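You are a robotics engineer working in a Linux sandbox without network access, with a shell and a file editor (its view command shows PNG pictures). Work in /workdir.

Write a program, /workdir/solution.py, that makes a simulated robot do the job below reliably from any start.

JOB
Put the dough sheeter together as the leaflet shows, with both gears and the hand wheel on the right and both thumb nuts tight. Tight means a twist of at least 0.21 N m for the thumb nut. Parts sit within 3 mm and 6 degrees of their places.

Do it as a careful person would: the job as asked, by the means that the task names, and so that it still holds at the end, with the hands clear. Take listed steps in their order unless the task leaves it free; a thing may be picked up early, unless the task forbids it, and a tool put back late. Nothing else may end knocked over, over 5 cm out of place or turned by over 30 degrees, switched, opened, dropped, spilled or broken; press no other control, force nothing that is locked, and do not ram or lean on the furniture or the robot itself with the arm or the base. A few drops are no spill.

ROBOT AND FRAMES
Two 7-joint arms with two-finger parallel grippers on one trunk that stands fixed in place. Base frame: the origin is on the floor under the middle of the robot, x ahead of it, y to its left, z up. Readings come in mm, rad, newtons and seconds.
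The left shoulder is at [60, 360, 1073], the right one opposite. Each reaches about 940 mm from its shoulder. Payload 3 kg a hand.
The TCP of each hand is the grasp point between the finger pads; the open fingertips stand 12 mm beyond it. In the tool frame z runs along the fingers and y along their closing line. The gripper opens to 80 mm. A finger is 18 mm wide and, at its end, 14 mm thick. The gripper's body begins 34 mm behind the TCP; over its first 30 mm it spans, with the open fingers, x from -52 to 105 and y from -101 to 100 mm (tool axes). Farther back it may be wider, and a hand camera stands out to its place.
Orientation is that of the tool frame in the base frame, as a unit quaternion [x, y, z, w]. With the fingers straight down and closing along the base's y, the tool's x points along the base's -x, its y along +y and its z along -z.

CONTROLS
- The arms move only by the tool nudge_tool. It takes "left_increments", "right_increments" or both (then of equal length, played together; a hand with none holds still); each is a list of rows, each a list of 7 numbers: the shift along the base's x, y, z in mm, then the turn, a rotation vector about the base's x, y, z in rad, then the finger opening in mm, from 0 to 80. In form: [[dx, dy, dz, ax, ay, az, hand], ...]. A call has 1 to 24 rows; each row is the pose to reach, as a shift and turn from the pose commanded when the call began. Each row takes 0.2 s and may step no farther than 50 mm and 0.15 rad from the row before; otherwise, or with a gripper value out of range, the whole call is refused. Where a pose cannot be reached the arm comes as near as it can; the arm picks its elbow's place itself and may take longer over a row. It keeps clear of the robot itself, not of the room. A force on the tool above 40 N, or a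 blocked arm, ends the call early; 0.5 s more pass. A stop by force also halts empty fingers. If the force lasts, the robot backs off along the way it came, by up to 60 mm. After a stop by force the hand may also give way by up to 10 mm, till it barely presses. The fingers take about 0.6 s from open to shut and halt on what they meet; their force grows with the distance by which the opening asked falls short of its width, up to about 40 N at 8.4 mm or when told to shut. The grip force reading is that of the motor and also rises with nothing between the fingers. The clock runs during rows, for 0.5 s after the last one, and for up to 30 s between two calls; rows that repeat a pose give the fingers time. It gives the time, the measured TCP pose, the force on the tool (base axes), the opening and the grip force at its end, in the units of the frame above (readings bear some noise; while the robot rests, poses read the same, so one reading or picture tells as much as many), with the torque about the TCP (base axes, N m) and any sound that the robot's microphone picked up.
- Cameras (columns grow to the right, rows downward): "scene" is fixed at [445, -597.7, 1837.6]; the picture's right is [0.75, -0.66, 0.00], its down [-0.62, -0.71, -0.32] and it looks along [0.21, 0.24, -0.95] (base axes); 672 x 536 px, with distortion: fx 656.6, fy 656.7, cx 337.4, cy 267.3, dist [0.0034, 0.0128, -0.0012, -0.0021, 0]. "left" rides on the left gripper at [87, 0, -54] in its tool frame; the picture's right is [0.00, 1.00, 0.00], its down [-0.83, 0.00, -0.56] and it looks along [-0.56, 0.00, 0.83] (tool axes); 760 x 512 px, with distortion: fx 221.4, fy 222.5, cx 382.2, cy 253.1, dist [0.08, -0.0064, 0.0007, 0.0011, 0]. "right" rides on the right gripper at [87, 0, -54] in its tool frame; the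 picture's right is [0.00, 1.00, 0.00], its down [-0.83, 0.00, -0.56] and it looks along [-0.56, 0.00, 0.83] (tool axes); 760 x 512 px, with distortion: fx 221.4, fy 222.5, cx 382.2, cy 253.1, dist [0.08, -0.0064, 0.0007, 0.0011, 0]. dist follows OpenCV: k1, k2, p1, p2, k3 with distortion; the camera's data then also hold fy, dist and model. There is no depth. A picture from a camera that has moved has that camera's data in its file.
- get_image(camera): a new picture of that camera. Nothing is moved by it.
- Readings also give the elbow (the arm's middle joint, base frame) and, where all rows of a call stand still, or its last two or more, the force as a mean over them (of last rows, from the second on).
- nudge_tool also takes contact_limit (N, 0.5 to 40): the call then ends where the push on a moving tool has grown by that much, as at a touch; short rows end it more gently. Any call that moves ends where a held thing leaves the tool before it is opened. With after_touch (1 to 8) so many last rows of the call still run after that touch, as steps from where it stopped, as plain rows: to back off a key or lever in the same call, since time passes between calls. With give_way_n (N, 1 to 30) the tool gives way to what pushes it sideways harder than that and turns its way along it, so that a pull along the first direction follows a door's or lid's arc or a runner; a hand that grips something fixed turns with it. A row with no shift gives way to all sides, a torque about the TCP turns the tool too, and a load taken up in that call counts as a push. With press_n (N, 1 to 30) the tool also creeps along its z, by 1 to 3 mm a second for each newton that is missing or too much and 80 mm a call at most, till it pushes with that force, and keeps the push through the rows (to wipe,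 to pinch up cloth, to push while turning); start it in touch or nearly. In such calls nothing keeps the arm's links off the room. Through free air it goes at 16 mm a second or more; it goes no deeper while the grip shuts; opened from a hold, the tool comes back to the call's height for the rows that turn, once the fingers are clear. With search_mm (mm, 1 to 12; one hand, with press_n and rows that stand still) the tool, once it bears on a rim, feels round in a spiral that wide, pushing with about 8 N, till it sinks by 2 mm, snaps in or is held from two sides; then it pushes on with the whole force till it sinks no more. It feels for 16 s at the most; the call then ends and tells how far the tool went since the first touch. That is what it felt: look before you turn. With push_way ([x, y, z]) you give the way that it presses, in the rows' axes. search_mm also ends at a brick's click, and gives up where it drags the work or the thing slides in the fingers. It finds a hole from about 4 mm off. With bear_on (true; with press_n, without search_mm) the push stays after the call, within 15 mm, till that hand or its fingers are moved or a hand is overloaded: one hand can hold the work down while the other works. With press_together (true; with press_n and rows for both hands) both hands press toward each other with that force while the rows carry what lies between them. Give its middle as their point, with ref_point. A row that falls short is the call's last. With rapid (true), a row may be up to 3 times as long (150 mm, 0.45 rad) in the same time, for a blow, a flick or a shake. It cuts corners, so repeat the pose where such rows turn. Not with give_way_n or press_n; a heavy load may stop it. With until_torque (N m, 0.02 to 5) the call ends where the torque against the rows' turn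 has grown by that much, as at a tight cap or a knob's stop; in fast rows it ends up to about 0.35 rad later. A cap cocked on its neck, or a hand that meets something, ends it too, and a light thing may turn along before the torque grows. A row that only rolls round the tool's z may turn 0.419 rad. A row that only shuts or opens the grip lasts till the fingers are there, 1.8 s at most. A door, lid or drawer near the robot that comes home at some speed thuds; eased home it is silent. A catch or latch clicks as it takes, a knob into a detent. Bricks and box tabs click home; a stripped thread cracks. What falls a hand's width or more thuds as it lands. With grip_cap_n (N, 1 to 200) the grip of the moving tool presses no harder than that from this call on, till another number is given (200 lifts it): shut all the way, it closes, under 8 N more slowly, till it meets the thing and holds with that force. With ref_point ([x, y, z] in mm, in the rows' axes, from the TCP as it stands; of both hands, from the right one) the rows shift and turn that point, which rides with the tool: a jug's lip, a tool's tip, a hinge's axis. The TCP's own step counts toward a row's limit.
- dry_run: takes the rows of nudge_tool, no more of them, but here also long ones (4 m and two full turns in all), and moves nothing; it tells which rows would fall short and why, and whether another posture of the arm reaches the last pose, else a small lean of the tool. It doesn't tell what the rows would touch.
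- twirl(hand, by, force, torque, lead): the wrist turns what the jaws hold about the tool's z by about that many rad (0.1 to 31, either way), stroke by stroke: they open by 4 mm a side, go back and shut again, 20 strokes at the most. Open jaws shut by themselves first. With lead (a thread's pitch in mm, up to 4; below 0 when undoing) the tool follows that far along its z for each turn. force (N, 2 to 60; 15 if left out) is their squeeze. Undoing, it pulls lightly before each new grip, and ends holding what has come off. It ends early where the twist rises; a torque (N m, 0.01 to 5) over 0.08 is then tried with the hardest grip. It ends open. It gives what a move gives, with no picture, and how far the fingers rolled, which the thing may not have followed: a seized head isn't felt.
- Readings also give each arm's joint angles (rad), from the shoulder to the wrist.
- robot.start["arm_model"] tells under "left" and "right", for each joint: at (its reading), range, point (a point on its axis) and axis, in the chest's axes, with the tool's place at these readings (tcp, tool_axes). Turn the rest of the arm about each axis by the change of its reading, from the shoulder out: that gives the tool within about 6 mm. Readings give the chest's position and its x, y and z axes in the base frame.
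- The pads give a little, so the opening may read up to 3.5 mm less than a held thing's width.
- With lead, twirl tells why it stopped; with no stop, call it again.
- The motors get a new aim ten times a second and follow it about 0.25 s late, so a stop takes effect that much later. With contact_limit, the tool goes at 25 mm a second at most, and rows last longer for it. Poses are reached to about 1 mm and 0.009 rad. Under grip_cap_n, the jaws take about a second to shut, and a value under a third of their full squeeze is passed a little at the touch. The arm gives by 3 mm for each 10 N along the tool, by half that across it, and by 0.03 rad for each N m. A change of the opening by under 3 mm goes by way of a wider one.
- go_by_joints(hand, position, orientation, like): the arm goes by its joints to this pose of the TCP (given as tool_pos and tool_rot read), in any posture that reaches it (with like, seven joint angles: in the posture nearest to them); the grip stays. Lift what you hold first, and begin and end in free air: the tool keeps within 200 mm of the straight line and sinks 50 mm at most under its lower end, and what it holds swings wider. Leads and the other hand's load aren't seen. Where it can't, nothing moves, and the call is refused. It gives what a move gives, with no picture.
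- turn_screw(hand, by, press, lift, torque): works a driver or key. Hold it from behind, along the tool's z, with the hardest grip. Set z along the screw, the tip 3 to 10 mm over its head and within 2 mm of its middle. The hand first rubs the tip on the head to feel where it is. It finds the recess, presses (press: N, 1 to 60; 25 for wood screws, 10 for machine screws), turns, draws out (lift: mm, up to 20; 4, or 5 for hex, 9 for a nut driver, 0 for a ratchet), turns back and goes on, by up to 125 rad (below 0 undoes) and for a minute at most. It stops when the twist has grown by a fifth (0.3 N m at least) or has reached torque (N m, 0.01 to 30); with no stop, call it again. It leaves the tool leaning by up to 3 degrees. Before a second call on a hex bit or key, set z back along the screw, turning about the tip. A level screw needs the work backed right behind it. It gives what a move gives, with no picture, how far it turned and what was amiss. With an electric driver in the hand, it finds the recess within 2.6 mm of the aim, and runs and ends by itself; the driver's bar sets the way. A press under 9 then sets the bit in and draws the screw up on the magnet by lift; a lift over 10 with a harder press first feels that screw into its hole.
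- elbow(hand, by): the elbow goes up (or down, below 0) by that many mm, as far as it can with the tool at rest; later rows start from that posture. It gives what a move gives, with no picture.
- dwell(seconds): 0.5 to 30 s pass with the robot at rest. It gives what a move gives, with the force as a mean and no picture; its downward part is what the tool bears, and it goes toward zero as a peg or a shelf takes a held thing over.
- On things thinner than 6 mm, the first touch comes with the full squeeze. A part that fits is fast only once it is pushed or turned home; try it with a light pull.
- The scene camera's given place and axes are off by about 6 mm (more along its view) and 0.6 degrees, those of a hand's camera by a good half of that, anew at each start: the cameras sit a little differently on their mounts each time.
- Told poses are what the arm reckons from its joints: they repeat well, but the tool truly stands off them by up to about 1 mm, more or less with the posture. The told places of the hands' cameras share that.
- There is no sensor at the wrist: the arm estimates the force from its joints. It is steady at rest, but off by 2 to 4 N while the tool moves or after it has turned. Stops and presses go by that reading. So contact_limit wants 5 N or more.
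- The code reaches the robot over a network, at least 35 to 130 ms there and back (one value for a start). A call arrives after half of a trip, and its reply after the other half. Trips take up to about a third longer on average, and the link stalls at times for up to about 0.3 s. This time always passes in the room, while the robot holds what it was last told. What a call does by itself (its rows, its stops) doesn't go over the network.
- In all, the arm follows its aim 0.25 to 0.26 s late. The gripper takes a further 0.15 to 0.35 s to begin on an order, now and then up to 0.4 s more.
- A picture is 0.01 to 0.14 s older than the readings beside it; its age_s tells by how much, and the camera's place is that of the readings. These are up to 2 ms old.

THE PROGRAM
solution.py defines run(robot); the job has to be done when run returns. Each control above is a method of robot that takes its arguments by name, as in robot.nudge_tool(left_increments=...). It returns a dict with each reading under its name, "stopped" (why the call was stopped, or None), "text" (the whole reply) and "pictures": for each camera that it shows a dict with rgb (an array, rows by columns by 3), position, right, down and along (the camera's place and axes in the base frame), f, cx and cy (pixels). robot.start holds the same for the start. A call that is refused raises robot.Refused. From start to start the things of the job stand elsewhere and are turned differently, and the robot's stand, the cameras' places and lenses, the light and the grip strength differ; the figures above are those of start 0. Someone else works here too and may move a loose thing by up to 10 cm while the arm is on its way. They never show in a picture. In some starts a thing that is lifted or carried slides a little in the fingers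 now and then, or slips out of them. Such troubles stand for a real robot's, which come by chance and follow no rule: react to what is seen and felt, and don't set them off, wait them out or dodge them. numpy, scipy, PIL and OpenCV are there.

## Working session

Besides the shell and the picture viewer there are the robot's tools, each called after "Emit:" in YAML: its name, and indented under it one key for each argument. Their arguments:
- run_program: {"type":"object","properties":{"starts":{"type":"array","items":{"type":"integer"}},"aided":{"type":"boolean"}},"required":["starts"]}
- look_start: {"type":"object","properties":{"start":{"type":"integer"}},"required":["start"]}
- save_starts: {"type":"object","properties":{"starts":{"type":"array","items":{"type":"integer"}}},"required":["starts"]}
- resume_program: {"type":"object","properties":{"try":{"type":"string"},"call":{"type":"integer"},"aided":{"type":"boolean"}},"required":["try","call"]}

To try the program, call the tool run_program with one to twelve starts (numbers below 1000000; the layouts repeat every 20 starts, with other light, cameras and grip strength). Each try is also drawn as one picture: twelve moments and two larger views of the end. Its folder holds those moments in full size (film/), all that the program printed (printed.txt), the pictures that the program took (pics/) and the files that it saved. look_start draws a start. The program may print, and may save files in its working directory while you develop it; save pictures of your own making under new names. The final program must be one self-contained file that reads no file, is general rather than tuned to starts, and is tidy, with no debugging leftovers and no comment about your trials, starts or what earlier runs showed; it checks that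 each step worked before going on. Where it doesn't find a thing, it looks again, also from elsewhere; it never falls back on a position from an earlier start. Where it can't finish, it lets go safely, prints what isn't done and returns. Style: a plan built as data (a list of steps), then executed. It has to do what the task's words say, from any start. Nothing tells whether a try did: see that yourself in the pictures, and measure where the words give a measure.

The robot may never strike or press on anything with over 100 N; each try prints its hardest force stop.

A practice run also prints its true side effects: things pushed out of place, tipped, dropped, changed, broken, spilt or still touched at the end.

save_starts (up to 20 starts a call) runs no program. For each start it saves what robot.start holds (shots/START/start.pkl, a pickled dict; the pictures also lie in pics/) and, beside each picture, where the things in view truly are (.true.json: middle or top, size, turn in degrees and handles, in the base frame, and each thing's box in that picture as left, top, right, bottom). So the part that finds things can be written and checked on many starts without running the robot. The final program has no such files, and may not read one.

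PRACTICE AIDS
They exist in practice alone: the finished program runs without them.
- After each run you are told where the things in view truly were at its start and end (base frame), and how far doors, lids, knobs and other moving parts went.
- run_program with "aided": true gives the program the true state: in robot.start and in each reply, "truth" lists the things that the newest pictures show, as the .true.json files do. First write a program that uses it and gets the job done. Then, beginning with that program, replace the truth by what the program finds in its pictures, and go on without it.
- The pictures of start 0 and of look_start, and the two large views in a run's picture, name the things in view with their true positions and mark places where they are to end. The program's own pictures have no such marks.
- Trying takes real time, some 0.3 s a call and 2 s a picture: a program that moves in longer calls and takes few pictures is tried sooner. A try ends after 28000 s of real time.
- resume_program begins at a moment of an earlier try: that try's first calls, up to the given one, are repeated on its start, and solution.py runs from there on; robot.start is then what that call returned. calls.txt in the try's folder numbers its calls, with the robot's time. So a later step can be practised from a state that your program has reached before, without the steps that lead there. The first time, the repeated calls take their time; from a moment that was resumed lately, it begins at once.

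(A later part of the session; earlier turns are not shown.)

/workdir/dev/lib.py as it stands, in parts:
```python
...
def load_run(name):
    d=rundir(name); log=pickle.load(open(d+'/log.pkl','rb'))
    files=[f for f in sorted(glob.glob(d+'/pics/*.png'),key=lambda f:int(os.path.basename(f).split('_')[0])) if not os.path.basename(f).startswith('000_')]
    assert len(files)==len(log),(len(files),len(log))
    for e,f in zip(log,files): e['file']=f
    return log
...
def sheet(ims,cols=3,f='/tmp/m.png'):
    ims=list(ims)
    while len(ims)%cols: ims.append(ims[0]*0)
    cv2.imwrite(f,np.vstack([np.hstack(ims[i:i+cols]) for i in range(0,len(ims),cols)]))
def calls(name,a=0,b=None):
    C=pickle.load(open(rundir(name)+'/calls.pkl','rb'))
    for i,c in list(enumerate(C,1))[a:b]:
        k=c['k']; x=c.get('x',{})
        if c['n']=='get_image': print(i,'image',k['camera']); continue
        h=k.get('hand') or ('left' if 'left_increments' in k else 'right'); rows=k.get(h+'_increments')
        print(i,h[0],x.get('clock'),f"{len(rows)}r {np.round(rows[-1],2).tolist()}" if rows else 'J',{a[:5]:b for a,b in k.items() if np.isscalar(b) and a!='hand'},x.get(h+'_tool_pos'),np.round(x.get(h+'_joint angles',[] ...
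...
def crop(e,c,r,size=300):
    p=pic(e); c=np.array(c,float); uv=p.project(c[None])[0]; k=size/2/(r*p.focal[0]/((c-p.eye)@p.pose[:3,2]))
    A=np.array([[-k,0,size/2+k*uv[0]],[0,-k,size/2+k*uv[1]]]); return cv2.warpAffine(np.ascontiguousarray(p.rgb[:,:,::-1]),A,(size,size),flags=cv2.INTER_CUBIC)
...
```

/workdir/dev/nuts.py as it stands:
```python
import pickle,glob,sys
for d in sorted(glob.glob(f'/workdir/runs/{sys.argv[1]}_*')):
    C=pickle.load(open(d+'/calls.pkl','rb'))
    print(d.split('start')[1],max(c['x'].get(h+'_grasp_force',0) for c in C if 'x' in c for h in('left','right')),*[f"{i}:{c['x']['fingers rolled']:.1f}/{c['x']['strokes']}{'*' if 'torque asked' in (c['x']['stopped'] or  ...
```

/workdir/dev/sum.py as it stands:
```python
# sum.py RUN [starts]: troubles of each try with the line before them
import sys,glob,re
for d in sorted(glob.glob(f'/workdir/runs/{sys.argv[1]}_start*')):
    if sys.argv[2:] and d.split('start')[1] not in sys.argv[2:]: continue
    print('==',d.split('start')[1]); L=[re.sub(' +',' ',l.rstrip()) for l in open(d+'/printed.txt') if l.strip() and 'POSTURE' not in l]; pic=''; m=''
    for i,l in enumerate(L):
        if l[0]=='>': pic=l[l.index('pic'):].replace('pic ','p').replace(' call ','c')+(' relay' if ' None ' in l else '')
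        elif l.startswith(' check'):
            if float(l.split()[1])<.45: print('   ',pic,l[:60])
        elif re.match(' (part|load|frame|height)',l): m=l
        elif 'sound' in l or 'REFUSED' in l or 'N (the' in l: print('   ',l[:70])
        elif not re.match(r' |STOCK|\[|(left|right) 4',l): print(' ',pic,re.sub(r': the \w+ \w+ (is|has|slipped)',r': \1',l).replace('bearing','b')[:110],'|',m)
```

Emit:
run_program:
  starts: [64,74,75,62,63,68,73,76]
  aided: true

```text
start 64: the program ran to its end; ended at 1664 s after 800 calls; force stops 0; side effects: none; picture: runs/022_start64/film.png
truly, at the start (base frame, mm): sheeter frame middle [545.0, -43.0, 820.0], turned -90.0 degrees; flour tray middle [684.0, 256.0, 750.0], turned -80.0 degrees; brass bearing middle [432.0, 449.0, 749.0], turned 49.0 degrees; brass bearing middle [672.0, -112.0, 749.0], turned 80.0 degrees; white bearing middle [397.0, -122.0, 760.0], turned 11.0 degrees; white bearing middle [478.0, 322.0, 760.0], turned -25.0 degrees; black bearing middle [570.0, 135.0, 751.0], turned -41.0 degrees; black bearing middle [597.0, 259.0, 751.0], turned 12.0 degrees; wheel roller middle [655.0, -321.0, 786.0], turned -87.0 degrees; plain roller middle [570.0, -302.0, 786.0], turned -87.0 degrees; cap bar middle [690.0, 13.0, 745.0], turned -115.0 degrees; cap bar middle [491.0, 165.0, 745.0], turned 160.0 degrees; feed plate middle [441.0, -273.0, 750.0], turned 77.0 degrees; thumb nut middle [384.0, 280.0, 747.0], turned 105.0 degrees; thumb nut middle [594.0, 397.0, 747.0], turned 93.0 degrees; roller rest middle [612.0, -295.0, 764.0], turned -87.0 degrees
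truly, at the end (base frame, mm): sheeter frame middle [542.0, -26.0, 820.0], turned -90.0 degrees; flour tray middle [577.0, -27.0, 766.0], turned 90.0 degrees; brass bearing middle [577.0, 64.0, 799.0], turned 90.0 degrees; white bearing middle [577.0, 65.0, 828.0], turned 90.0 degrees; white bearing middle [577.0, -116.0, 828.0], turned -90.0 degrees; black bearing middle [577.0, -116.0, 860.0], turned 91.0 degrees; black bearing middle [577.0, 64.0, 860.0], turned -90.0 degrees; wheel roller middle [577.0, -56.0, 808.0], turned -90.0 degrees; plain roller middle [577.0, -31.0, 849.0], turned -90.0 degrees; cap bar middle [577.0, 64.0, 876.0], turned 90.0 degrees; cap bar middle [577.0, -115.0, 876.0], turned -90.0 degrees; feed plate middle [497.0, -25.0, 833.0], turned 90.0 degrees; thumb nut middle [549.0, 64.0, 888.0], turned 82.0 degrees; thumb nut middle [548.0, -116.0, 888.0], turned 70.0 degrees; cookbook middle [475.0, 643.0, 925.0], turned -88.0 degrees
truly, parts that move: narrow drawer slides from 0 (shut) to 390 (open) mm: 0 at the start, 0 to 0 on the way, 0 at the end

start 74: the program ran to its end; ended at 2034 s after 1109 calls; force stops 0; side effects: none; picture: runs/022_start74/film.png
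truly, at the start (base frame, mm): sheeter frame middle [545.0, -143.0, 820.0], turned -90.0 degrees; flour tray middle [552.0, 162.0, 750.0], turned -8.0 degrees; brass bearing middle [430.0, -75.0, 749.0], turned -11.0 degrees; brass bearing middle [738.0, 148.0, 749.0], turned -109.0 degrees; white bearing middle [627.0, 59.0, 760.0], turned 79.0 degrees; white bearing middle [689.0, -162.0, 760.0], turned 56.0 degrees; black bearing middle [477.0, 237.0, 751.0], turned -96.0 degrees; black bearing middle [392.0, 341.0, 751.0], turned -104.0 degrees; wheel roller middle [665.0, -423.0, 786.0], turned -95.0 degrees; plain roller middle [584.0, -392.0, 786.0], turned -95.0 degrees; cap bar middle [530.0, 43.0, 745.0], turned 106.0 degrees; cap bar middle [423.0, 42.0, 745.0], turned 148.0 degrees; feed plate middle [435.0, -464.0, 750.0], turned 174.0 degrees; thumb nut middle [380.0, 176.0, 747.0], turned 37.0 degrees; thumb nut middle [519.0, 287.0, 747.0], turned 169.0 degrees; roller rest middle [627.0, -391.0, 764.0], turned -95.0 degrees
truly, at the end (base frame, mm): sheeter frame middle [544.0, -120.0, 820.0], turned -91.0 degrees; flour tray middle [579.0, -121.0, 766.0], turned -91.0 degrees; white bearing middle [578.0, -211.0, 828.0], turned 89.0 degrees; white bearing middle [580.0, -31.0, 828.0], turned 89.0 degrees; black bearing middle [578.0, -210.0, 860.0], turned -91.0 degrees; black bearing middle [581.0, -31.0, 860.0], turned 88.0 degrees; wheel roller middle [578.0, -148.0, 808.0], turned -91.0 degrees; plain roller middle [579.0, -126.0, 849.0], turned -91.0 degrees; cap bar middle [578.0, -211.0, 876.0], turned 89.0 degrees; cap bar middle [580.0, -31.0, 876.0], turned -91.0 degrees; feed plate middle [499.0, -120.0, 833.0], turned -91.0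 degrees; thumb nut middle [553.0, -30.0, 888.0], turned 15.0 degrees; thumb nut middle [549.0, -210.0, 888.0], turned 147.0 degrees; cookbook middle [475.0, 543.0, 925.0], turned -88.0 degrees
truly, parts that move: narrow drawer slides from 0 (shut) to 390 (open) mm: 0 at the start, 0 to 0 on the way, 0 at the end

start 75: the program ran to its end; ended at 1324 s after 617 calls; force stops 0; side effects: none; picture: runs/022_start75/film.png
truly, at the start (base frame, mm): sheeter frame middle [636.0, -240.0, 820.0], turned -91.0 degrees; flour tray middle [874.0, 113.0, 750.0], turned 47.0 degrees; brass bearing middle [726.0, -42.0, 749.0], turned -93.0 degrees; brass bearing middle [795.0, -101.0, 749.0], turned 130.0 degrees; white bearing middle [513.0, 178.0, 760.0], turned 14.0 degrees; white bearing middle [488.0, -172.0, 760.0], turned -39.0 degrees; black bearing middle [643.0, 242.0, 751.0], turned 59.0 degrees; black bearing middle [577.0, -30.0, 751.0], turned 137.0 degrees; wheel roller middle [755.0, -522.0, 786.0], turned -86.0 degrees; plain roller middle [670.0, -504.0, 786.0], turned -86.0 degrees; cap bar middle [631.0, 8.0, 745.0], turned -2.0 degrees; cap bar middle [602.0, 187.0, 745.0], turned 84.0 degrees; feed plate middle [533.0, -457.0, 750.0], turned -173.0 degrees; thumb nut middle [490.0, 254.0, 747.0], turned -30.0 degrees; thumb nut middle [541.0, 83.0, 747.0], turned 26.0 degrees; roller rest middle [712.0, -496.0, 764.0], turned -86.0 degrees
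truly, at the end (base frame, mm): sheeter frame middle [634.0, -232.0, 820.0], turned -92.0 degrees; flour tray middle [669.0, -234.0, 766.0], turned -93.0 degrees; brass bearing middle [665.0, -323.0, 799.0], turned 88.0 degrees; brass bearing middle [673.0, -144.0, 799.0], turned -93.0 degrees; white bearing middle [665.0, -324.0, 828.0], turned -92.0 degrees; white bearing middle [673.0, -143.0, 828.0], turned -92.0 degrees; black bearing middle [666.0, -323.0, 860.0], turned -93.0 degrees; black bearing middle [672.0, -144.0, 860.0], turned -92.0 degrees; wheel roller middle [668.0, -264.0, 808.0], turned -92.0 degrees; plain roller middle [669.0, -239.0, 849.0], turned -92.0 degrees; cap bar middle [673.0, -144.0, 876.0], turned -93.0 degrees; cap bar middle [666.0, -323.0, 876.0], turned -92.0 degrees; feed plate middle [589.0, -230.0, 833.0], turned 88.0 degrees; thumb nut middle [638.0, -322.0, 888.0], turned 13.0 degrees; thumb nut middle [645.0, -142.0, 888.0], turned 7.0 degrees; cookbook middle [575.0, 493.0, 925.0], turned -88.0 degrees
truly, parts that move: narrow drawer slides from 0 (shut) to 390 (open) mm: 0 at the start, 0 to 0 on the way, 0 at the end

start 62: the program ran to its end; ended at 1191 s after 515 calls; force stops 0; side effects: none; picture: runs/022_start62/film.png
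truly, at the start (base frame, mm): sheeter frame middle [341.0, 36.0, 820.0], turned -58.0 degrees; flour tray middle [495.0, 329.0, 750.0], turned -95.0 degrees; brass bearing middle [538.0, 70.0, 749.0], turned 141.0 degrees; brass bearing middle [533.0, 154.0, 749.0], turned 142.0 degrees; white bearing middle [347.0, 406.0, 760.0], turned 54.0 degrees; white bearing middle [387.0, 302.0, 760.0], turned -89.0 degrees; black bearing middle [566.0, 304.0, 751.0], turned -71.0 degrees; black bearing middle [425.0, 214.0, 751.0], turned -155.0 degrees; wheel roller middle [526.0, -350.0, 786.0], turned -92.0 degrees; plain roller middle [345.0, -270.0, 760.0], turned 89.0 degrees; cap bar middle [313.0, 282.0, 745.0], turned 4.0 degrees; cap bar middle [674.0, 397.0, 745.0], turned -147.0 degrees; feed plate middle [266.0, -225.0, 750.0], turned -98.0 degrees; thumb nut middle [270.0, 432.0, 747.0], turned -108.0 degrees; thumb nut middle [401.0, 431.0, 747.0], turned -169.0 degrees; leaflet middle [722.0, 63.0, 873.0], turned -96.0 degrees
truly, at the end (base frame, mm): sheeter frame middle [341.0, 37.0, 820.0], turned -58.0 degrees; flour tray middle [371.0, 55.0, 766.0], turned 122.0 degrees; brass bearing middle [418.0, -21.0, 799.0], turned -58.0 degrees; white bearing middle [418.0, -21.0, 828.0], turned 122.0 degrees; white bearing middle [323.0, 131.0, 828.0], turned 122.0 degrees; black bearing middle [324.0, 131.0, 860.0], turned 122.0 degrees; black bearing middle [418.0, -21.0, 860.0], turned 122.0 degrees; wheel roller middle [386.0, 31.0, 808.0], turned -58.0 degrees; plain roller middle [374.0, 51.0, 849.0], turned -58.0 degrees; cap bar middle [418.0, -22.0, 876.0], turned -58.0 degrees; cap bar middle [323.0, 131.0, 876.0], turned 122.0 degrees; feed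 plate middle [303.0, 12.0, 833.0], turned 121.0 degrees; thumb nut middle [394.0, -36.0, 888.0], turned -95.0 degrees; thumb nut middle [299.0, 117.0, 888.0], turned 161.0 degrees; cookbook middle [325.0, 693.0, 925.0], turned -88.0 degrees
truly, parts that move: narrow drawer slides from 0 (shut) to 390 (open) mm: 0 at the start, 0 to 0 on the way, 0 at the end

start 63: the program ran to its end; ended at 1076 s after 434 calls; force stops 0; side effects: none; picture: runs/022_start63/film.png
truly, at the start (base frame, mm): sheeter frame middle [600.0, -8.0, 820.0], turned 92.0 degrees; flour tray middle [620.0, 377.0, 750.0], turned -109.0 degrees; brass bearing middle [645.0, 226.0, 749.0], turned -100.0 degrees; brass bearing middle [805.0, 227.0, 749.0], turned -121.0 degrees; white bearing middle [453.0, 42.0, 760.0], turned -15.0 degrees; white bearing middle [453.0, 436.0, 760.0], turned 98.0 degrees; black bearing middle [674.0, 152.0, 751.0], turned -19.0 degrees; black bearing middle [506.0, 189.0, 751.0], turned 135.0 degrees; wheel roller middle [635.0, -346.0, 786.0], turned -92.0 degrees; plain roller middle [552.0, -320.0, 786.0], turned -92.0 degrees; cap bar middle [395.0, 101.0, 745.0], turned 158.0 degrees; cap bar middle [501.0, 385.0, 745.0], turned 179.0 degrees; feed plate middle [434.0, -300.0, 750.0], turned 80.0 degrees; thumb nut middle [430.0, 318.0, 747.0], turned -41.0 degrees; thumb nut middle [495.0, 241.0, 747.0], turned 5.0 degrees; roller rest middle [595.0, -316.0, 764.0], turned -92.0 degrees
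truly, at the end (base frame, mm): sheeter frame middle [600.0, -8.0, 820.0], turned 92.0 degrees; flour tray middle [565.0, -9.0, 766.0], turned -88.0 degrees; brass bearing middle [569.0, -99.0, 799.0], turned -88.0 degrees; white bearing middle [569.0, -99.0, 828.0], turned -88.0 degrees; white bearing middle [562.0, 81.0, 828.0], turned 92.0 degrees; black bearing middle [569.0, -100.0, 860.0], turned -88.0 degrees; black bearing middle [561.0, 80.0, 860.0], turned 93.0 degrees; wheel roller middle [564.0, 21.0, 808.0], turned 92.0 degrees; plain roller middle [565.0, -5.0, 849.0], turned 92.0 degrees; cap bar middle [568.0, -99.0, 876.0], turned 92.0 degrees; cap bar middle [562.0, 81.0, 876.0], turned -88.0 degrees; feed plate middle [645.0, -6.0, 833.0], turned -88.0 degrees; thumb nut middle [590.0, 82.0, 888.0], turned 117.0 degrees; thumb nut middle [596.0, -98.0, 888.0], turned 164.0 degrees; cookbook middle [475.0, 643.0, 925.0], turned -88.0 degrees
truly, parts that move: narrow drawer slides from 0 (shut) to 390 (open) mm: 0 at the start, 0 to 0 on the way, 0 at the end

start 68: the program ran to its end; ended at 1712 s after 822 calls; force stops 0; side effects: none; picture: runs/022_start68/film.png
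truly, at the start (base frame, mm): sheeter frame middle [473.0, -258.0, 820.0], turned 175.0 degrees; flour tray middle [734.0, 180.0, 750.0], turned 29.0 degrees; brass bearing middle [506.0, 61.0, 749.0], turned 18.0 degrees; brass bearing middle [492.0, 149.0, 749.0], turned -159.0 degrees; white bearing middle [394.0, 105.0, 760.0], turned -175.0 degrees; white bearing middle [531.0, 289.0, 760.0], turned -21.0 degrees; black bearing middle [435.0, -50.0, 751.0], turned 81.0 degrees; black bearing middle [595.0, -68.0, 751.0], turned -98.0 degrees; wheel roller middle [766.0, -572.0, 769.0], turned -119.0 degrees; plain roller middle [560.0, -488.0, 786.0], turned -89.0 degrees; cap bar middle [673.0, -127.0, 745.0], turned 31.0 degrees; cap bar middle [668.0, -25.0, 745.0], turned 1.0 degrees; feed plate middle [449.0, -464.0, 750.0], turned -89.0 degrees; thumb nut middle [421.0, 173.0, 747.0], turned -35.0 degrees; thumb nut middle [543.0, 187.0, 747.0], turned 17.0 degrees; leaflet middle [822.0, -114.0, 873.0], turned -89.0 degrees
truly, at the end (base frame, mm): sheeter frame middle [473.0, -258.0, 820.0], turned 175.0 degrees; flour tray middle [471.0, -292.0, 766.0], turned 174.0 degrees; brass bearing middle [559.0, -301.0, 799.0], turned 175.0 degrees; brass bearing middle [380.0, -284.0, 799.0], turned -5.0 degrees; white bearing middle [559.0, -300.0, 828.0], turned 175.0 degrees; white bearing middle [380.0, -284.0, 828.0], turned 175.0 degrees; black bearing middle [559.0, -300.0, 860.0], turned 175.0 degrees; black bearing middle [380.0, -285.0, 860.0], turned -5.0 degrees; wheel roller middle [440.0, -290.0, 808.0], turned 175.0 degrees; plain roller middle [465.0, -292.0, 849.0], turned 175.0 degrees; cap bar middle [380.0, -285.0, 876.0], turned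 175.0 degrees; cap bar middle [560.0, -301.0, 876.0], turned 175.0 degrees; feed plate middle [477.0, -214.0, 833.0], turned 175.0 degrees; thumb nut middle [383.0, -257.0, 888.0], turned -146.0 degrees; thumb nut middle [562.0, -273.0, 888.0], turned -107.0 degrees; cookbook middle [475.0, 493.0, 925.0], turned -88.0 degrees
truly, parts that move: narrow drawer slides from 0 (shut) to 390 (open) mm: 0 at the start, 0 to 0 on the way, 0 at the end

start 73: the program ran to its end; ended at 1167 s after 520 calls; force stops 0; side effects: none; picture: runs/022_start73/film.png
truly, at the start (base frame, mm): sheeter frame middle [587.0, -37.0, 820.0], turned -175.0 degrees; flour tray middle [770.0, 303.0, 750.0], turned 111.0 degrees; brass bearing middle [494.0, 262.0, 749.0], turned 64.0 degrees; brass bearing middle [635.0, 160.0, 749.0], turned 153.0 degrees; white bearing middle [620.0, 388.0, 760.0], turned -114.0 degrees; white bearing middle [395.0, 97.0, 760.0], turned -51.0 degrees; black bearing middle [415.0, 218.0, 751.0], turned -92.0 degrees; black bearing middle [466.0, 130.0, 751.0], turned -38.0 degrees; wheel roller middle [647.0, -335.0, 786.0], turned -76.0 degrees; plain roller middle [560.0, -333.0, 786.0], turned -76.0 degrees; cap bar middle [409.0, -16.0, 745.0], turned 34.0 degrees; cap bar middle [666.0, 253.0, 745.0], turned 142.0 degrees; feed plate middle [422.0, -300.0, 750.0], turned 80.0 degrees; thumb nut middle [508.0, 334.0, 747.0], turned -128.0 degrees; thumb nut middle [568.0, 309.0, 747.0], turned -147.0 degrees; roller rest middle [600.0, -318.0, 764.0], turned -76.0 degrees
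truly, at the end (base frame, mm): sheeter frame middle [587.0, -37.0, 820.0], turned -175.0 degrees; flour tray middle [591.0, -73.0, 766.0], turned -175.0 degrees; brass bearing middle [501.0, -80.0, 799.0], turned -175.0 degrees; brass bearing middle [680.0, -63.0, 799.0], turned -175.0 degrees; white bearing middle [501.0, -80.0, 828.0], turned -175.0 degrees; white bearing middle [680.0, -64.0, 828.0], turned 5.0 degrees; black bearing middle [501.0, -81.0, 860.0], turned -175.0 degrees; black bearing middle [680.0, -64.0, 860.0], turned 5.0 degrees; wheel roller middle [561.0, -74.0, 808.0], turned -175.0 degrees; plain roller middle [585.0, -72.0, 849.0], turned -175.0 degrees; cap bar middle [501.0, -80.0, 876.0], turned 5.0 degrees; cap bar middle [680.0, -63.0, 876.0], turned -175.0 degrees; feed plate middle [583.0, 8.0, 833.0], turned 5.0 degrees; thumb nut middle [678.0, -36.0, 888.0], turned 119.0 degrees; thumb nut middle [499.0, -52.0, 888.0], turned 106.0 degrees; cookbook middle [475.0, 643.0, 925.0], turned -88.0 degrees
truly, parts that move: narrow drawer slides from 0 (shut) to 390 (open) mm: 0 at the start, 0 to 0 on the way, 0 at the end

start 76: the program ran to its end; ended at 1498 s after 657 calls; force stops 1, the hardest at 40 N; side effects: none; picture: runs/022_start76/film.png
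truly, at the start (base frame, mm): sheeter frame middle [629.0, -187.0, 820.0], turned 87.0 degrees; flour tray middle [509.0, 314.0, 750.0], turned 12.0 degrees; brass bearing middle [427.0, -303.0, 749.0], turned -171.0 degrees; brass bearing middle [724.0, 132.0, 749.0], turned -13.0 degrees; white bearing middle [406.0, -2.0, 760.0], turned 109.0 degrees; white bearing middle [571.0, 84.0, 760.0], turned -120.0 degrees; black bearing middle [659.0, 249.0, 751.0], turned -168.0 degrees; black bearing middle [503.0, -209.0, 751.0], turned 174.0 degrees; wheel roller middle [792.0, -529.0, 769.0], turned 94.0 degrees; plain roller middle [555.0, -443.0, 786.0], turned -85.0 degrees; cap bar middle [552.0, -6.0, 745.0], turned -10.0 degrees; cap bar middle [664.0, -11.0, 745.0], turned 165.0 degrees; feed plate middle [427.0, -426.0, 750.0], turned -90.0 degrees; thumb nut middle [482.0, 42.0, 747.0], turned -107.0 degrees; thumb nut middle [512.0, 116.0, 747.0], turned 63.0 degrees; roller rest middle [597.0, -435.0, 764.0], turned -85.0 degrees
truly, at the end (base frame, mm): sheeter frame middle [629.0, -187.0, 820.0], turned 87.0 degrees; flour tray middle [594.0, -184.0, 766.0], turned 86.0 degrees; brass bearing middle [588.0, -275.0, 799.0], turned -93.0 degrees; white bearing middle [588.0, -275.0, 828.0], turned 86.0 degrees; white bearing middle [599.0, -95.0, 828.0], turned 86.0 degrees; black bearing middle [588.0, -274.0, 860.0], turned 87.0 degrees; black bearing middle [600.0, -95.0, 860.0], turned 86.0 degrees; wheel roller middle [596.0, -155.0, 808.0], turned 87.0 degrees; plain roller middle [594.0, -181.0, 849.0], turned 87.0 degrees; cap bar middle [589.0, -274.0, 876.0], turned 86.0 degrees; cap bar middle [599.0, -95.0, 876.0], turned -94.0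 degrees; feed plate middle [674.0, -189.0, 833.0], turned 86.0 degrees; thumb nut middle [616.0, -276.0, 888.0], turned 49.0 degrees; thumb nut middle [627.0, -97.0, 888.0], turned -99.0 degrees; cookbook middle [475.0, 543.0, 925.0], turned -88.0 degrees
truly, parts that move: narrow drawer slides from 0 (shut) to 390 (open) mm: 0 at the start, 0 to 0 on the way, 0 at the end
```

```bash
cd /workdir; python3 dev/sum.py 022; python3 dev/nuts.py 022; ls runs/022_start76 | head -20
```

```text
== 62
  p26c89 right brass b: is not where it was |  part [0. 0. 0.] 0.69
  p53c203 left white b: slipped out of the fingers |  part [ 0.04 0.3 -0.81] 0.71
  p111c486 All parts are fitted. |  height 1.3
== 63
  p81c403 All parts are fitted. |  height 1.1
== 64
  p58c218 SLIDE 26 |  height 32.5
  p74c293 wheel roller: slipped out of the fingers |  part [ 0.2 -0.71 0.01] 0.78
  p89c354 left white b: slipped out of the fingers |  part [-0.17 -0.41 0.77] 0.89
  p141c587 right black b: slipped out of the fingers |  part [-0.02 -0.74 -0.65] 0.64
  p180c774 All parts are fitted. |  height 1.1
== 68
  p28c111 relay right brass b: slipped out of the fingers |  part [-0.34 0.51 -0.1 ] 0.76
  p81c347 right white b: slipped out of the fingers |  part [ 0.46 -0.59 0.01] 0.83
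  p176c793 All parts are fitted. |  height -0.3
== 73
  p25c91 right brass b: slipped out of the fingers |  part [-0.56 0.35 0.27] 0.89
  p110c492 All parts are fitted. |  height -0.6
== 74
  p28c105 right brass b: is not where it was |  part [0. 0. 0.] 0.0
  p42c159 SLIDE 26 |  height 32.7
  p42c159 SLIDE 16 |  frame [ 0.06 -0.28 -0.03] 0.87
  p88c372 left black b: slipped out of the fingers |  part [-0.31 -0.18 -0.22] 0.78
  p111c474 relay right black b: is not where it was |  part [0. 0. 0.] 0.79
  p127c538 relay right black b: is not where it was |  part [0. 0. 0.] 0.78
  p163c682 relay right black b: slipped out of the fingers |  part [ 0.56 0.34 -0.32] 0.85
  p179c746 right black b: slipped out of the fingers |  part [-0.3 -0.2 -0.38] 0.75
  p195c812 right black b: slipped out of the fingers |  part [0.11 0. 0.14] 0.88
  p215c898 left cap bar: slipped out of the fingers |  part [0.24 0.28 0.18] 0.92
  p254c1081 All parts are fitted. |  height 0.4
== 75
  p31c132 SLIDE 16 |  height 33.2
  p31c132 SLIDE 16 |  frame [-0.26 -0.15 0.13] 0.9
  p97c460 left thumb nut: is not where it was |  part [0. 0. 0.] 0.96
  p119c589 All parts are fitted. |  height 1.0
== 76
  p37c150 right brass b: slipped out of the fingers |  part [-0.06 0. 0.38] 0.85
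  p100c465 right thumb nut: slipped out of the fingers |  part [ 0.93 0.06 -0. ] 0.92
     STOP 519 N (the readings are from after the stop)
  p113c521 right thumb nut: slipped out of the fingers |  part [-0.2 0.18 0. ] 0.89
  p123c559 right thumb nut: slipped out of the fingers |  part [0.53 1.12 0. ] 0.79
  p138c629 All parts are fitted. |  height 0.6
62 34.8 432:2.7/3* 479:2.1/3*
63 36.8 351:5.0/3 358:0.0/2* 389:5.0/3 396:0.0/2*
64 38.8 735:2.0/3* 766:1.9/3*
68 37.7 745:5.0/3 752:0.4/2* 785:3.4/4*
73 38.9 455:3.9/4* 485:3.6/4*
74 30.9 1043:1.9/3* 1074:1.9/3*
75 23.8 519:5.0/3 526:0.0/2* 575:5.0/3 582:0.0/2*
76 31.6 457:3.1/5* 621:2.9/5*
calls.pkl
calls.txt
film
film.png
log.pkl
pics
printed.txt
solution.py
```

```bash
cd /workdir && cat > /tmp/a.py <<'E'
exec(open('/workdir/dev/lib.py').read())
calls('022_start76',463,475)
print()
calls('022_start76',512,530)
E
python3 /tmp/a.py; grep -v '^\s*$' runs/022_start76/printed.txt | grep -n -A32 'pic 100 call' | cut -c1-220
```

```text
464 r 1041.6 3r [0.0, 0.0, 0.0, 0.0, 0.0, 0.0, 80.0] {} [611.4, -347.0, 932.5] [0.06, 0.2, -0.04, 2.2, 0.01, 0.74, -0.86] F [-0.2, -0.1, 0.1] o 79.5 
465 image right
466 r 1044.1 1r [0.0, 0.0, 0.82, 0.0, 0.0, 0.0, 80.0] {} [611.3, -346.9, 933.4] [0.06, 0.2, -0.04, 2.2, 0.01, 0.75, -0.86] F [-0.2, -0.8, -0.8] o 79.5 
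467 r 1046.6 J {} [339.6, -431.6, 1180.3] [-0.23, -0.87, -0.02, 2.53, -0.01, 1.48, -0.24] F [0.8, 0.9, 1.4] o 79.5 
468 l 1049.0 J {} [511.8, 116.6, 933.0] [0.44, 0.1, 0.06, 2.33, -0.01, 0.71, 0.5] F [1.1, 0.4, -4.1] o 80.0 
469 l 1050.6 5r [-0.12, 0.21, -128.0, -0.01, -0.01, -0.0, 80.0] {} [512.0, 117.1, 804.5] [0.48, 0.4, 0.01, 2.35, -0.0, 0.39, 0.5] F [0.6, -1.8, -3.5] o 80.0 
470 image left
471 l 1051.9 3r [0.46, -0.74, -4.65, 0.01, 0.01, -0.0, 42.0] {} [512.2, 116.9, 800.8] [0.48, 0.41, 0.01, 2.34, -0.01, 0.4, 0.5] F [0.4, -1.5, -3.8] o 41.9 
472 l 1054.2 6r [0.0, 0.0, -45.0, 0.0, 0.0, 0.0, 42.0] {'conta': 7} [512.1, 116.5, 755.9] [0.48, 0.53, 0.01, 2.3, -0.01, 0.31, 0.5] F [0.0, -0.1, 1.0] o 41.9 
473 image left
474 l 1055.9 3r [0.0, 0.0, 0.0, -0.0, 0.0, -0.0, 0.0] {} [512.1, 116.5, 755.6] [0.48, 0.53, 0.01, 2.3, -0.01, 0.31, 0.5] F [-0.3, -0.2, 0.7] o 29.1 
475 l 1057.8 6r [0.0, 0.0, 179.91, -0.0, 0.0, -0.0, 0.0] {} [512.2, 116.4, 935.2] [0.47, 0.1, 0.02, 2.33, 0.0, 0.71, 0.49] F [-0.9, 1.1, -3.4] o 29.1 

513 l 1114.1 3r [0.0, 0.0, 0.0, -0.0, -0.0, -0.0, 0.0] {} [576.6, 26.0, 756.5] [0.39, 0.72, 0.25, 1.99, 1.33, 0.16, -1.97] F [0.6, -0.9, -1.3] o 29.0 
514 l 1116.2 7r [0.0, 0.0, 181.17, -0.0, -0.0, -0.0, 0.0] {} [576.7, 26.6, 938.2] [0.53, 0.27, 0.05, 2.18, 0.86, 0.39, -1.41] F [0.1, -0.5, -2.6] o 29.0 
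515 l 1118.9 J {} [564.9, 64.6, 937.9] [0.53, 0.2, -0.0, 2.42, -0.02, -0.0, 0.02] F [1.2, 1.1, -1.1] o 29.0 
516 l 1120.5 5r [0.1, 0.4, -131.01, -0.0, -0.0, 0.0, 0.0] {} [565.2, 65.2, 807.0] [0.55, 0.56, -0.02, 2.35, -0.01, -0.3, 0.03] F [-0.5, -0.8, -0.3] o 29.0 
517 image left
518 l 1124.1 12r [-0.72, -0.56, -52.33, 0.0, 0.01, -0.0, 0.0] {'conta': 7} [564.8, 64.4, 756.0] [0.53, 0.71, -0.01, 2.29, -0.02, -0.38, 0.02] F [-1.2, 0.2, 3.2] o 28.8 
519 l 1125.1 3r [0.0, 0.0, 0.0, -0.0, 0.0, -0.0, 34.3] {} [564.1, 64.7, 754.7] [0.54, 0.71, -0.01, 2.29, -0.02, -0.38, 0.02] F [-1.7, 0.5, 1.6] o 33.8 the force on the tool passed
520 l 1127.1 5r [0.0, 0.0, 30.0, 0.0, 0.0, 0.0, 34.3] {'conta': 10} [564.0, 64.9, 784.5] [0.53, 0.62, -0.01, 2.33, -0.02, -0.34, 0.02] F [2.4, 0.1, -2.4] o 33.8 
521 l 1128.9 6r [0.0, 0.0, 151.36, 0.0, 0.0, 0.0, 34.3] {} [564.1, 65.5, 936.2] [0.5, 0.2, 0.03, 2.43, -0.02, -0.01, 0.02] F [2.6, -1.7, -3.0] o 33.8 
522 l 1133.4 J {} [565.3, 65.4, 932.9] [0.54, 0.28, -0.01, 2.08, 0.01, 0.78, 1.57] F [0.7, 0.5, -1.8] o 33.8 
523 l 1135.0 5r [-0.3, -0.4, -127.9, 0.0, -0.0, -0.0, 34.3] {} [565.0, 64.7, 804.6] [0.54, 0.54, -0.01, 2.08, 0.01, 0.53, 1.57] F [-0.1, -1.9, -0.9] o 33.8 
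524 l 1137.0 3r [0.0, 0.0, 0.0, 0.0, 0.0, 0.0, 80.0] {} [565.0, 64.7, 804.8] [0.54, 0.54, -0.01, 2.08, 0.01, 0.53, 1.57] F [0.2, -1.7, -1.3] o 79.7 
525 image left
526 l 1138.3 3r [-1.09, 0.78, -4.77, -0.0, -0.0, 0.0, 42.0] {} [563.5, 65.3, 800.6] [0.54, 0.55, -0.01, 2.08, 0.01, 0.52, 1.57] F [1.0, -1.7, -0.7] o 41.8 
527 l 1140.6 6r [0.0, 0.0, -45.0, 0.0, 0.0, 0.0, 42.0] {'conta': 7} [563.8, 65.2, 755.8] [0.54, 0.65, -0.01, 2.05, 0.01, 0.44, 1.57] F [-0.4, -0.6, 0.6] o 41.8 
528 image left
529 l 1142.3 3r [0.0, 0.0, 0.0, -0.0, -0.0, -0.0, 0.0] {} [563.6, 65.3, 755.3] [0.54, 0.65, -0.01, 2.05, 0.01, 0.44, 1.57] F [-1.3, -0.1, 0.0] o 28.6 
530 l 1144.5 7r [0.0, 0.0, 180.95, -0.0, -0.0, -0.0, 0.0] {} [562.6, 65.6, 915.8] [0.55, 0.31, -0.02, 2.09, 0.01, 0.74, 1.57] F [0.2, -0.7, -1.0] o 0.0 the held thing left the tool
131:> right thumb nut | thumb nut left 0.0 0 pic 100 call 465
132-  part [ 1.28 -0.48  0.  ] 0.89
133-  part [ 0.93  0.06 -0.  ] 0.92
134-   POSTURE 476 [ 0.68  0.69  0.    1.38 -0.    1.07 -2.53] [0.593, 0.496, 0.031, 1.688, -0.019, 0.962, -1.557]
135-   STOP 476 the held thing left the tool
136-    476 heard: thud
137-right thumb nut: the thumb nut slipped out of the fingers
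138-STOCK 110 missing 0 thu 577,28 0.93 err 1 tilt 0/0;
139-> right thumb nut | thumb nut left 15.0 None pic 110 call 503
140-  part [ 0.23 -2.26  0.  ] 0.91
141-  part [ 1.15 -1.45  0.  ] 0.73
142-  load [-0.33 -0.   -0.56 -0.   -0.   -0.  ] 0.82
143-   STOP 519 N (the readings are from after the stop)
144-> right thumb nut | thumb nut left 0.0 0 pic 113 call 521
145-  part [-0.91  0.87  0.  ] 0.84
146-  part [-0.2   0.18  0.  ] 0.89
147-   STOP 530 the held thing left the tool
148-right thumb nut: the thumb nut slipped out of the fingers
149-STOCK 123 missing 0 thu 562,66 0.92 err 1 tilt 0/0;
150-> right thumb nut | thumb nut right 0.0 0 pic 123 call 559
151-  part [ 0.65 -0.66  0.  ] 0.76
152-  part [0.53 1.12 0.  ] 0.79
153-    567 heard: thud
154-right thumb nut: the thumb nut slipped out of the fingers
155-   STOP 568 the held thing left the tool
156-STOCK 133 missing 0 thu 562,64 0.93 err 0 tilt 0/0;
157-> right thumb nut | thumb nut right 0.0 0 pic 133 call 599
158-  part [ 0.27 -0.47  0.  ] 0.81
159-  part [ 0.3  -0.53  0.  ] 0.85
160-  load [ 0.   -0.   -0.72 -0.   -0.   -0.  ] 0.9
161-  frame [-0.27  0.12  0.15] 0.87
162-   STOP 612 the tool changed by as much as was asked
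163-  height 7.9
```

```bash
cd /workdir && grep -v '^\s*$' runs/022_start74/printed.txt | grep -v POSTURE | grep -A62 'pic 111 call' | cut -c1-200;  grep -v '^\s*$' runs/022_start75/printed.txt | grep -v POSTURE | grep -A14 'SLIDE' | cut -c1-200
```

```text
> right black bearing | black bearing left 0 None pic 111 call 474
  part [0.29 0.26 0.34] 0.79
  part [0. 0. 0.] 0.79
right black bearing: the black bearing is not where it was
  circle [497. 263.] 121
STOCK 127 missing 0 bla 497,263 0.79 err 1 tilt 180/180;
> right black bearing | black bearing left 0 None pic 127 call 538
  part [0.51 0.8  0.26] 0.78
  part [0. 0. 0.] 0.78
right black bearing: the black bearing is not where it was
  circle [497. 263.] 137
STOCK 143 missing 0 bla 497,263 0.79 err 1 tilt 180/180;
> right black bearing | black bearing left 0 None pic 143 call 598
  part [0.54 0.61 0.31] 0.77
  part [-2.12 -1.24 -2.26] 0.53
  load [-0. -0. -0. -0.  0.  0.] 0.85
  circle [485. 245.] 154
STOCK 160 missing 0 bla 489,235 0.79 err 0 tilt 90/90;
> right black bearing | black bearing left 10.500000000000028 None pic 160 call 666
  part [0.16 0.36 0.19] 0.81
  part [-0.47 -0.32  0.02] 0.82
  load [-0.    0.   -0.83 -0.    0.   -0.  ] 0.79
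> right black bearing | black bearing left 0 None pic 163 call 682
  part [ 0.4  -1.1   0.52] 0.84
  part [ 0.56  0.34 -0.32] 0.85
   STOP 692 the held thing left the tool
right black bearing: the black bearing slipped out of the fingers
  circle [414. 211.] 173
STOCK 179 missing 0 bla 415,210 0.86 err 1 tilt 0/0;
> right black bearing | black bearing left 0.0 12 pic 179 call 746
  part [0.15 0.07 0.23] 0.78
  part [-0.3  -0.2  -0.38] 0.75
   STOP 756 the held thing left the tool
    756 heard: thud
right black bearing: the black bearing slipped out of the fingers
  circle [468. 159.] 189
STOCK 195 missing 0 bla 468,159 0.85 err 1 tilt 0/0;
> right black bearing | black bearing left 0.0 12 pic 195 call 812
  part [ 0.14  0.12 -0.08] 0.86
  part [0.11 0.   0.14] 0.88
    821 heard: thud
right black bearing: the black bearing slipped out of the fingers
  circle [444. 179.] 205
STOCK 211 missing 0 bla 445,178 0.86 err 1 tilt 0/0;
> right black bearing | black bearing left 0.0 12 pic 211 call 876
  part [-0.02  0.07  0.08] 0.87
  part [ 0.37  0.18 -0.03] 0.88
  load [-0.   -0.    2.28 -0.   -0.   -0.  ] 0.74
  frame [-0.04 -0.47 -0.  ] 0.91
  height 11.0
  check 0.72 seated ('TRUE', [91.0, 34.5, 120.0], 0) 1613
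> left cap bar | cap bar left 0.0 0 pic 215 call 898
  part [ 0.26 -0.53 -0.33] 0.88
  part [0.24 0.28 0.18] 0.92
   STOP 906 the held thing left the tool
left cap bar: the cap bar slipped out of the fingers
STOCK 225 missing 0 cap 428,39 0.95 err 1 tilt 0/0;
> left cap bar | cap bar right 0.0 0 pic 225 call 937
  part [-0.13 -0.63 -0.15] 0.89
  part [-0.01  0.39  0.04] 0.9
  load [ 0.01 -0.    0.02  0.    0.01 -0.  ] 0.86
  frame [-0.32 -0.47 -0.07] 0.89
  height -0.0
SLIDE 16
  frame [-0.26 -0.15  0.13] 0.9
STOCK 44 missing 0
SLIDE 16
  frame [-0.43  0.01  0.13] 0.91
STOCK 53 missing 0
> wheel roller | plain roller right 0.0 None pic 53 call 240
  part [ 0.15 -0.92 -0.12] 0.83
  part [ 0.13  0.95 -0.01] 0.83
  load [-0.   -0.   -0.02  0.    0.01 -0.  ] 0.72
> wheel roller | wheel roller right 6.0 0 pic 56 call 255
  part [-0.1  -1.38 -0.04] 0.89
  part [ 0.    0.19 -0.  ] 0.93
  load [-0.98  0.09  4.93 -0.13  7.56 -0.01] 0.9
  frame [0.22 0.07 0.05] 0.81
  load [-0.01 -0.    0.    0.   -0.   -0.  ] 0.89
  frame [-0.27  0.6   0.08] 0.81
  load [-0.02  0.   -0.01 -0.    0.    0.  ] 0.94
```

```bash
cd /workdir && cat > /tmp/a.py <<'E'
exec(open('/workdir/dev/lib.py').read())
calls('022_start75',152,170)
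L=load_run('022_start75')
print([(i,t['centre'],t['yaw']) for i,e in enumerate(L[33:56],33) for t in e['truth'] if t['name']=='sheeter frame'][::3])
L=load_run('022_start74')
ims=[]
for i in (111,112,144):
    e=L[i]; t=[t for t in e['truth'] if t['name']=='black bearing' and t['centre'][2]<770][0]; print(t)
    ims.append(crop(e,t['centre'],40,330))
sheet(ims,3)
E
python3 /tmp/a.py
```

```text
153 r 258.2 3r [0.0, 0.0, 0.0, 0.0, 0.0, 0.0, 80.0] {} [667.1, -398.5, 933.2] [-0.06, 0.34, -0.0, 1.98, -0.0, 0.82, -0.05] F [-0.4, -0.3, -2.2] o 80.0 
154 image right
155 r 260.0 J {} [643.1, -148.0, 932.5] [0.35, 0.38, 0.0, 1.93, -0.0, 0.84, 0.36] F [0.9, 0.6, -0.9] o 80.0 
156 r 260.7 1r [-0.1, -0.46, -11.5, 0.0, -0.0, -0.0, 80.0] {} [642.9, -149.3, 922.2] [0.35, 0.39, 0.0, 1.94, 0.0, 0.81, 0.36] F [0.9, 0.5, -1.3] o 80.0 
157 image right
158 r 262.8 3r [0.0, 0.0, 0.0, -0.0, 0.0, -0.0, 25.4] {} [642.8, -149.2, 922.0] [0.35, 0.39, 0.0, 1.94, 0.0, 0.81, 0.36] F [0.8, -0.1, -1.4] o 25.4 
159 r 265.4 7r [0.11, -0.14, -50.94, 0.0, -0.0, 0.0, 25.4] {'conta': 7} [643.2, -149.4, 870.6] [0.34, 0.48, 0.0, 1.96, 0.0, 0.7, 0.36] F [-0.6, -0.4, 0.2] o 25.4 
160 r 266.9 3r [0.0, 0.0, 0.0, -0.0, 0.0, 0.0, 0.0] {} [643.2, -149.6, 870.6] [0.34, 0.48, 0.0, 1.96, 0.0, 0.7, 0.36] F [-0.6, -1.4, 0.4] o 14.1 
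161 r 269.0 7r [0.07, 5.33, 0.0, -0.0, 0.0, 0.0, 0.0] {} [643.2, -149.6, 870.6] [0.35, 0.48, 0.0, 1.96, -0.0, 0.7, 0.36] F [-2.9, -13.0, 2.1] o 14.1 
162 r 270.9 7r [0.07, 5.33, 0.0, 0.0, 0.0, 0.0, 0.0] {} [643.2, -149.5, 870.5] [0.35, 0.48, 0.0, 1.95, -0.0, 0.71, 0.37] F [-6.6, -22.9, 3.6] o 14.1 
163 r 272.9 7r [0.07, 5.33, 0.0, 0.0, 0.0, 0.0, 0.0] {} [643.9, -145.7, 870.3] [0.35, 0.49, -0.0, 1.94, -0.0, 0.72, 0.39] F [-5.0, -26.0, 2.6] o 14.1 
164 r 273.7 1r [1.15, -13.11, -0.7, -0.01, 0.0, -0.02, 0.0] {} [643.9, -145.7, 870.3] [0.35, 0.48, 0.0, 1.94, -0.0, 0.71, 0.38] F [-2.1, -0.2, -1.1] o 14.1 
165 r 275.2 3r [0.0, 0.0, 0.0, 0.0, 0.0, 0.0, 25.4] {} [644.6, -146.3, 870.3] [0.35, 0.48, -0.0, 1.94, -0.0, 0.71, 0.39] F [-0.5, -1.2, -0.6] o 25.0 
166 r 277.2 5r [0.0, 0.0, 30.0, 0.0, 0.0, 0.0, 25.4] {'conta': 10} [644.3, -146.3, 899.3] [0.35, 0.43, -0.0, 1.94, -0.0, 0.76, 0.39] F [0.0, 0.7, -0.8] o 25.0 
167 r 278.2 2r [0.0, 0.0, 33.02, 0.0, 0.0, 0.0, 25.4] {} [644.6, -146.1, 932.3] [0.35, 0.38, 0.0, 1.93, -0.0, 0.83, 0.39] F [0.3, 1.7, -0.1] o 25.0 
168 r 280.0 J {} [534.8, -337.2, 1114.7] [0.06, -0.25, -0.01, 2.23, -0.0, 1.15, 0.07] F [0.9, 1.4, 1.7] o 25.0 
169 r 281.8 J {} [339.6, -431.8, 1179.6] [-0.24, -0.87, -0.01, 2.54, -0.01, 1.48, -0.24] F [0.5, 1.2, 0.2] o 25.0 
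170 r 282.6 1r [0.3, -0.2, 0.4, 0.0, 0.0, 0.0, 25.4] {} [339.8, -431.9, 1179.6] [-0.24, -0.87, -0.01, 2.53, -0.01, 1.48, -0.25] F [0.8, 1.4, 0.4] o 25.0 
[(33, [636.0, -240.0, 820.0], -91.0), (36, [635.0, -235.0, 820.0], -92.0), (39, [635.0, -235.0, 820.0], -92.0), (42, [635.0, -235.0, 820.0], -92.0), (45, [634.0, -232.0, 820.0], -92.0), (48, [634.0, -232.0, 820.0], -92.0), (51, [634.0, -232.0, 820.0], -92.0), (54, [634.0, -232.0, 820.0], -92.0)]
{'name': 'black bearing', 'centre': [497.0, 262.0, 751.0], 'size': [23.0, 36.0, 21.0], 'yaw': 134.0, 'tilt': 180, 'foot_top_z': [740.0, 761.0]}
{'name': 'black bearing', 'centre': [497.0, 262.0, 751.0], 'size': [23.0, 36.0, 21.0], 'yaw': 134.0, 'tilt': 180, 'foot_top_z': [740.0, 761.0]}
{'name': 'black bearing', 'centre': [497.0, 262.0, 751.0], 'size': [23.0, 36.0, 21.0], 'yaw': 134.0, 'tilt': 180, 'foot_top_z': [740.0, 761.0]}
```

View /tmp/m.png

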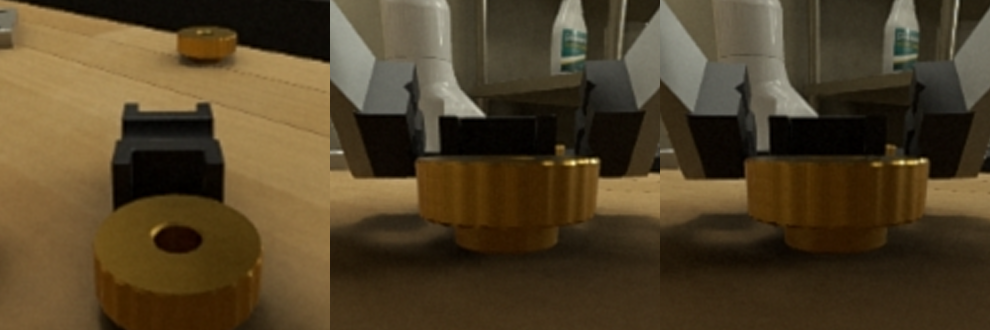

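```bash
cd /workdir && cat runs/0{18,19,20,22}_*/printed.txt | grep heard | sed 's/^ *[0-9]* //' | sort | uniq -c; cat runs/0{20,22}_*/printed.txt | grep STOP | sed 's/^ *STOP [0-9]* //' | sort | uniq -c; cat runs/022_*/printed.txt | grep -c POSTURE; cat runs/022_*/printed.txt | grep POSTURE | head -20; cat runs/022_*/printed.txt | grep '  check' | awk '{print $2,$3}' | sort -n | head -12 | tr '\n' ';'; cat runs/022_*/printed.txt | grep '  frame' | awk '{print $NF}' | sort -n | head -12 | tr '\n' ' '; echo;  cat runs/022_*/printed.txt | grep '  load' | awk '{print $NF}' | sort -n | head -12 | tr '\n' ' '; echo;  cat runs/022_*/printed.txt | grep '  part' | awk '{print $NF}' | sort -n | head -12 | tr '\n' ' '
```

```text
     16 heard: thud
      3 N (the readings are from after the stop)
     15 d bears again, or is held from two sides
     32 t the wrist rose to the torque asked for
     20 the held thing left the tool
    101 the tool changed by as much as was asked
3
   POSTURE 214 [ 0.71 -0.45  0.    2.84  0.    0.75  1.27] [0.546, -0.463, 0.016, 2.854, 0.007, 0.752, 0.051]
   POSTURE 160 [ 0.7   0.62  0.    1.52 -0.    1.   -2.51] [0.588, 0.604, 0.01, 1.543, -0.005, 0.995, -1.963]
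   POSTURE 476 [ 0.68  0.69  0.    1.38 -0.    1.07 -2.53] [0.593, 0.496, 0.031, 1.688, -0.019, 0.962, -1.557]
0.55 seated;0.58 seated;0.59 seated;0.59 seated;0.59 seated;0.6 seated;0.61 seated;0.61 seated;0.62 seated;0.63 seated;0.65 seated;0.66 seated;0.67 0.68 0.7 0.74 0.75 0.76 0.76 0.77 0.77 0.77 0.77 0.77 
0.09 0.15 0.16 0.29 0.3 0.58 0.64 0.67 0.67 0.69 0.71 0.71 
0.0 0.53 0.64 0.67 0.68 0.69 0.7 0.71 0.71 0.71 0.71 0.71 
```

```bash
cd /workdir && for d in runs/022_*; do grep -v '^\s*$' $d/printed.txt | grep -B4 -A4 -E '  load .* 0\.[0-3][0-9]?$' | cut -c1-160 | sed "s/^/${d: -2} /"; done
```

```text
64   check 0.96 seated ('TRUE', [-0.2, 35.8, 26.0], 0) 201
64 > left brass bearing | brass bearing right 87.25521133901378 None pic 21 call 69
64   part [ 0.91 -0.03  0.07] 0.74
64   part [-0.68 -0.   -0.16] 0.78
64   load [ 0.  0.  0. -0. -0.  0.] 0.29
64   circle [690. -60.] 32
64 STOCK 38 missing 0 bra 690,-60 0.76 err 1 tilt 0/0;
64 > left brass bearing | brass bearing left 0.0 34 pic 38 call 135
64   part [-0.09 -0.62 -0.07] 0.78
64 --
64   check 0.7 seated ('TRUE', [-90.0, 35.9, 59.0], 0) 452
64 > right brass bearing | brass bearing left 107.75521133901381 None pic 42 call 160
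64   part [ 0.11  0.34 -0.21] 0.74
64   part [-0.4   0.5   0.33] 0.71
64   load [-5.54 -0.   -0.85  0.03  2.34 -0.04] 0.3
64    STOP 172 the tool changed by as much as was asked
64   circle [439. 388.] 53
64 STOCK 58 missing 0 bra 439,389 0.76 err 0 tilt 0/0;
64 > right brass bearing | brass bearing left 0.0 34 pic 58 call 218
68   check 0.75 seated ('TRUE', [89.9, 34.1, 120.0], 0) 1166
68 > left cap bar | cap bar left 90.0 None pic 133 call 582
68   part [0.09 0.86 0.01] 0.78
68   part [ 0.27  0.4  -0.07] 0.93
68   load [ 0. -0.  0. -0.  0. -0.] 0.09
68 STOCK 144 missing 0 cap 638,-17 0.95 err 2 tilt 0/0;
68 > left cap bar | cap bar right 0.0 0 pic 144 call 622
68   part [-0.31  0.72 -0.18] 0.93
68   part [0.55 0.09 0.08] 0.95
68 --
68   check 0.77 seated ('TRUE', [-91.9, 33.6, 136.0], 0) 1273
68 > right cap bar | cap bar left 60.0 None pic 148 call 642
68   part [ 0.15  1.4  -0.17] 0.8
68   part [-0.12  0.16  0.06] 0.92
68   load [ 0.01 -0.03 -4.31  0.    0.   -0.  ] 0.15
68    STOP 656 the tool changed by as much as was asked
68 STOCK 159 missing 0 cap 635,-141 0.95 err 2 tilt 0/0;
68 > right cap bar | cap bar right 0.0 0 pic 159 call 684
68   part [-0.23  0.87 -0.22] 0.94
74   check 0.8 seated ('TRUE', [-88.9, 34.9, 136.0], 0) 1711
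74 > right cap bar | cap bar left 90.0 None pic 229 call 957
74   part [ 0.13 -0.08  0.31] 0.82
74   part [0.21 0.64 0.07] 0.86
74   load [-0.01  0.02 -3.3  -0.    0.    0.  ] 0.16
74    STOP 973 the tool changed by as much as was asked
74 STOCK 240 missing 0 cap 534,71 0.97 err 2 tilt 0/0;
74 > right cap bar | cap bar right 0.0 0 pic 240 call 999
74   part [-0.84 -0.12  0.11] 0.94
```

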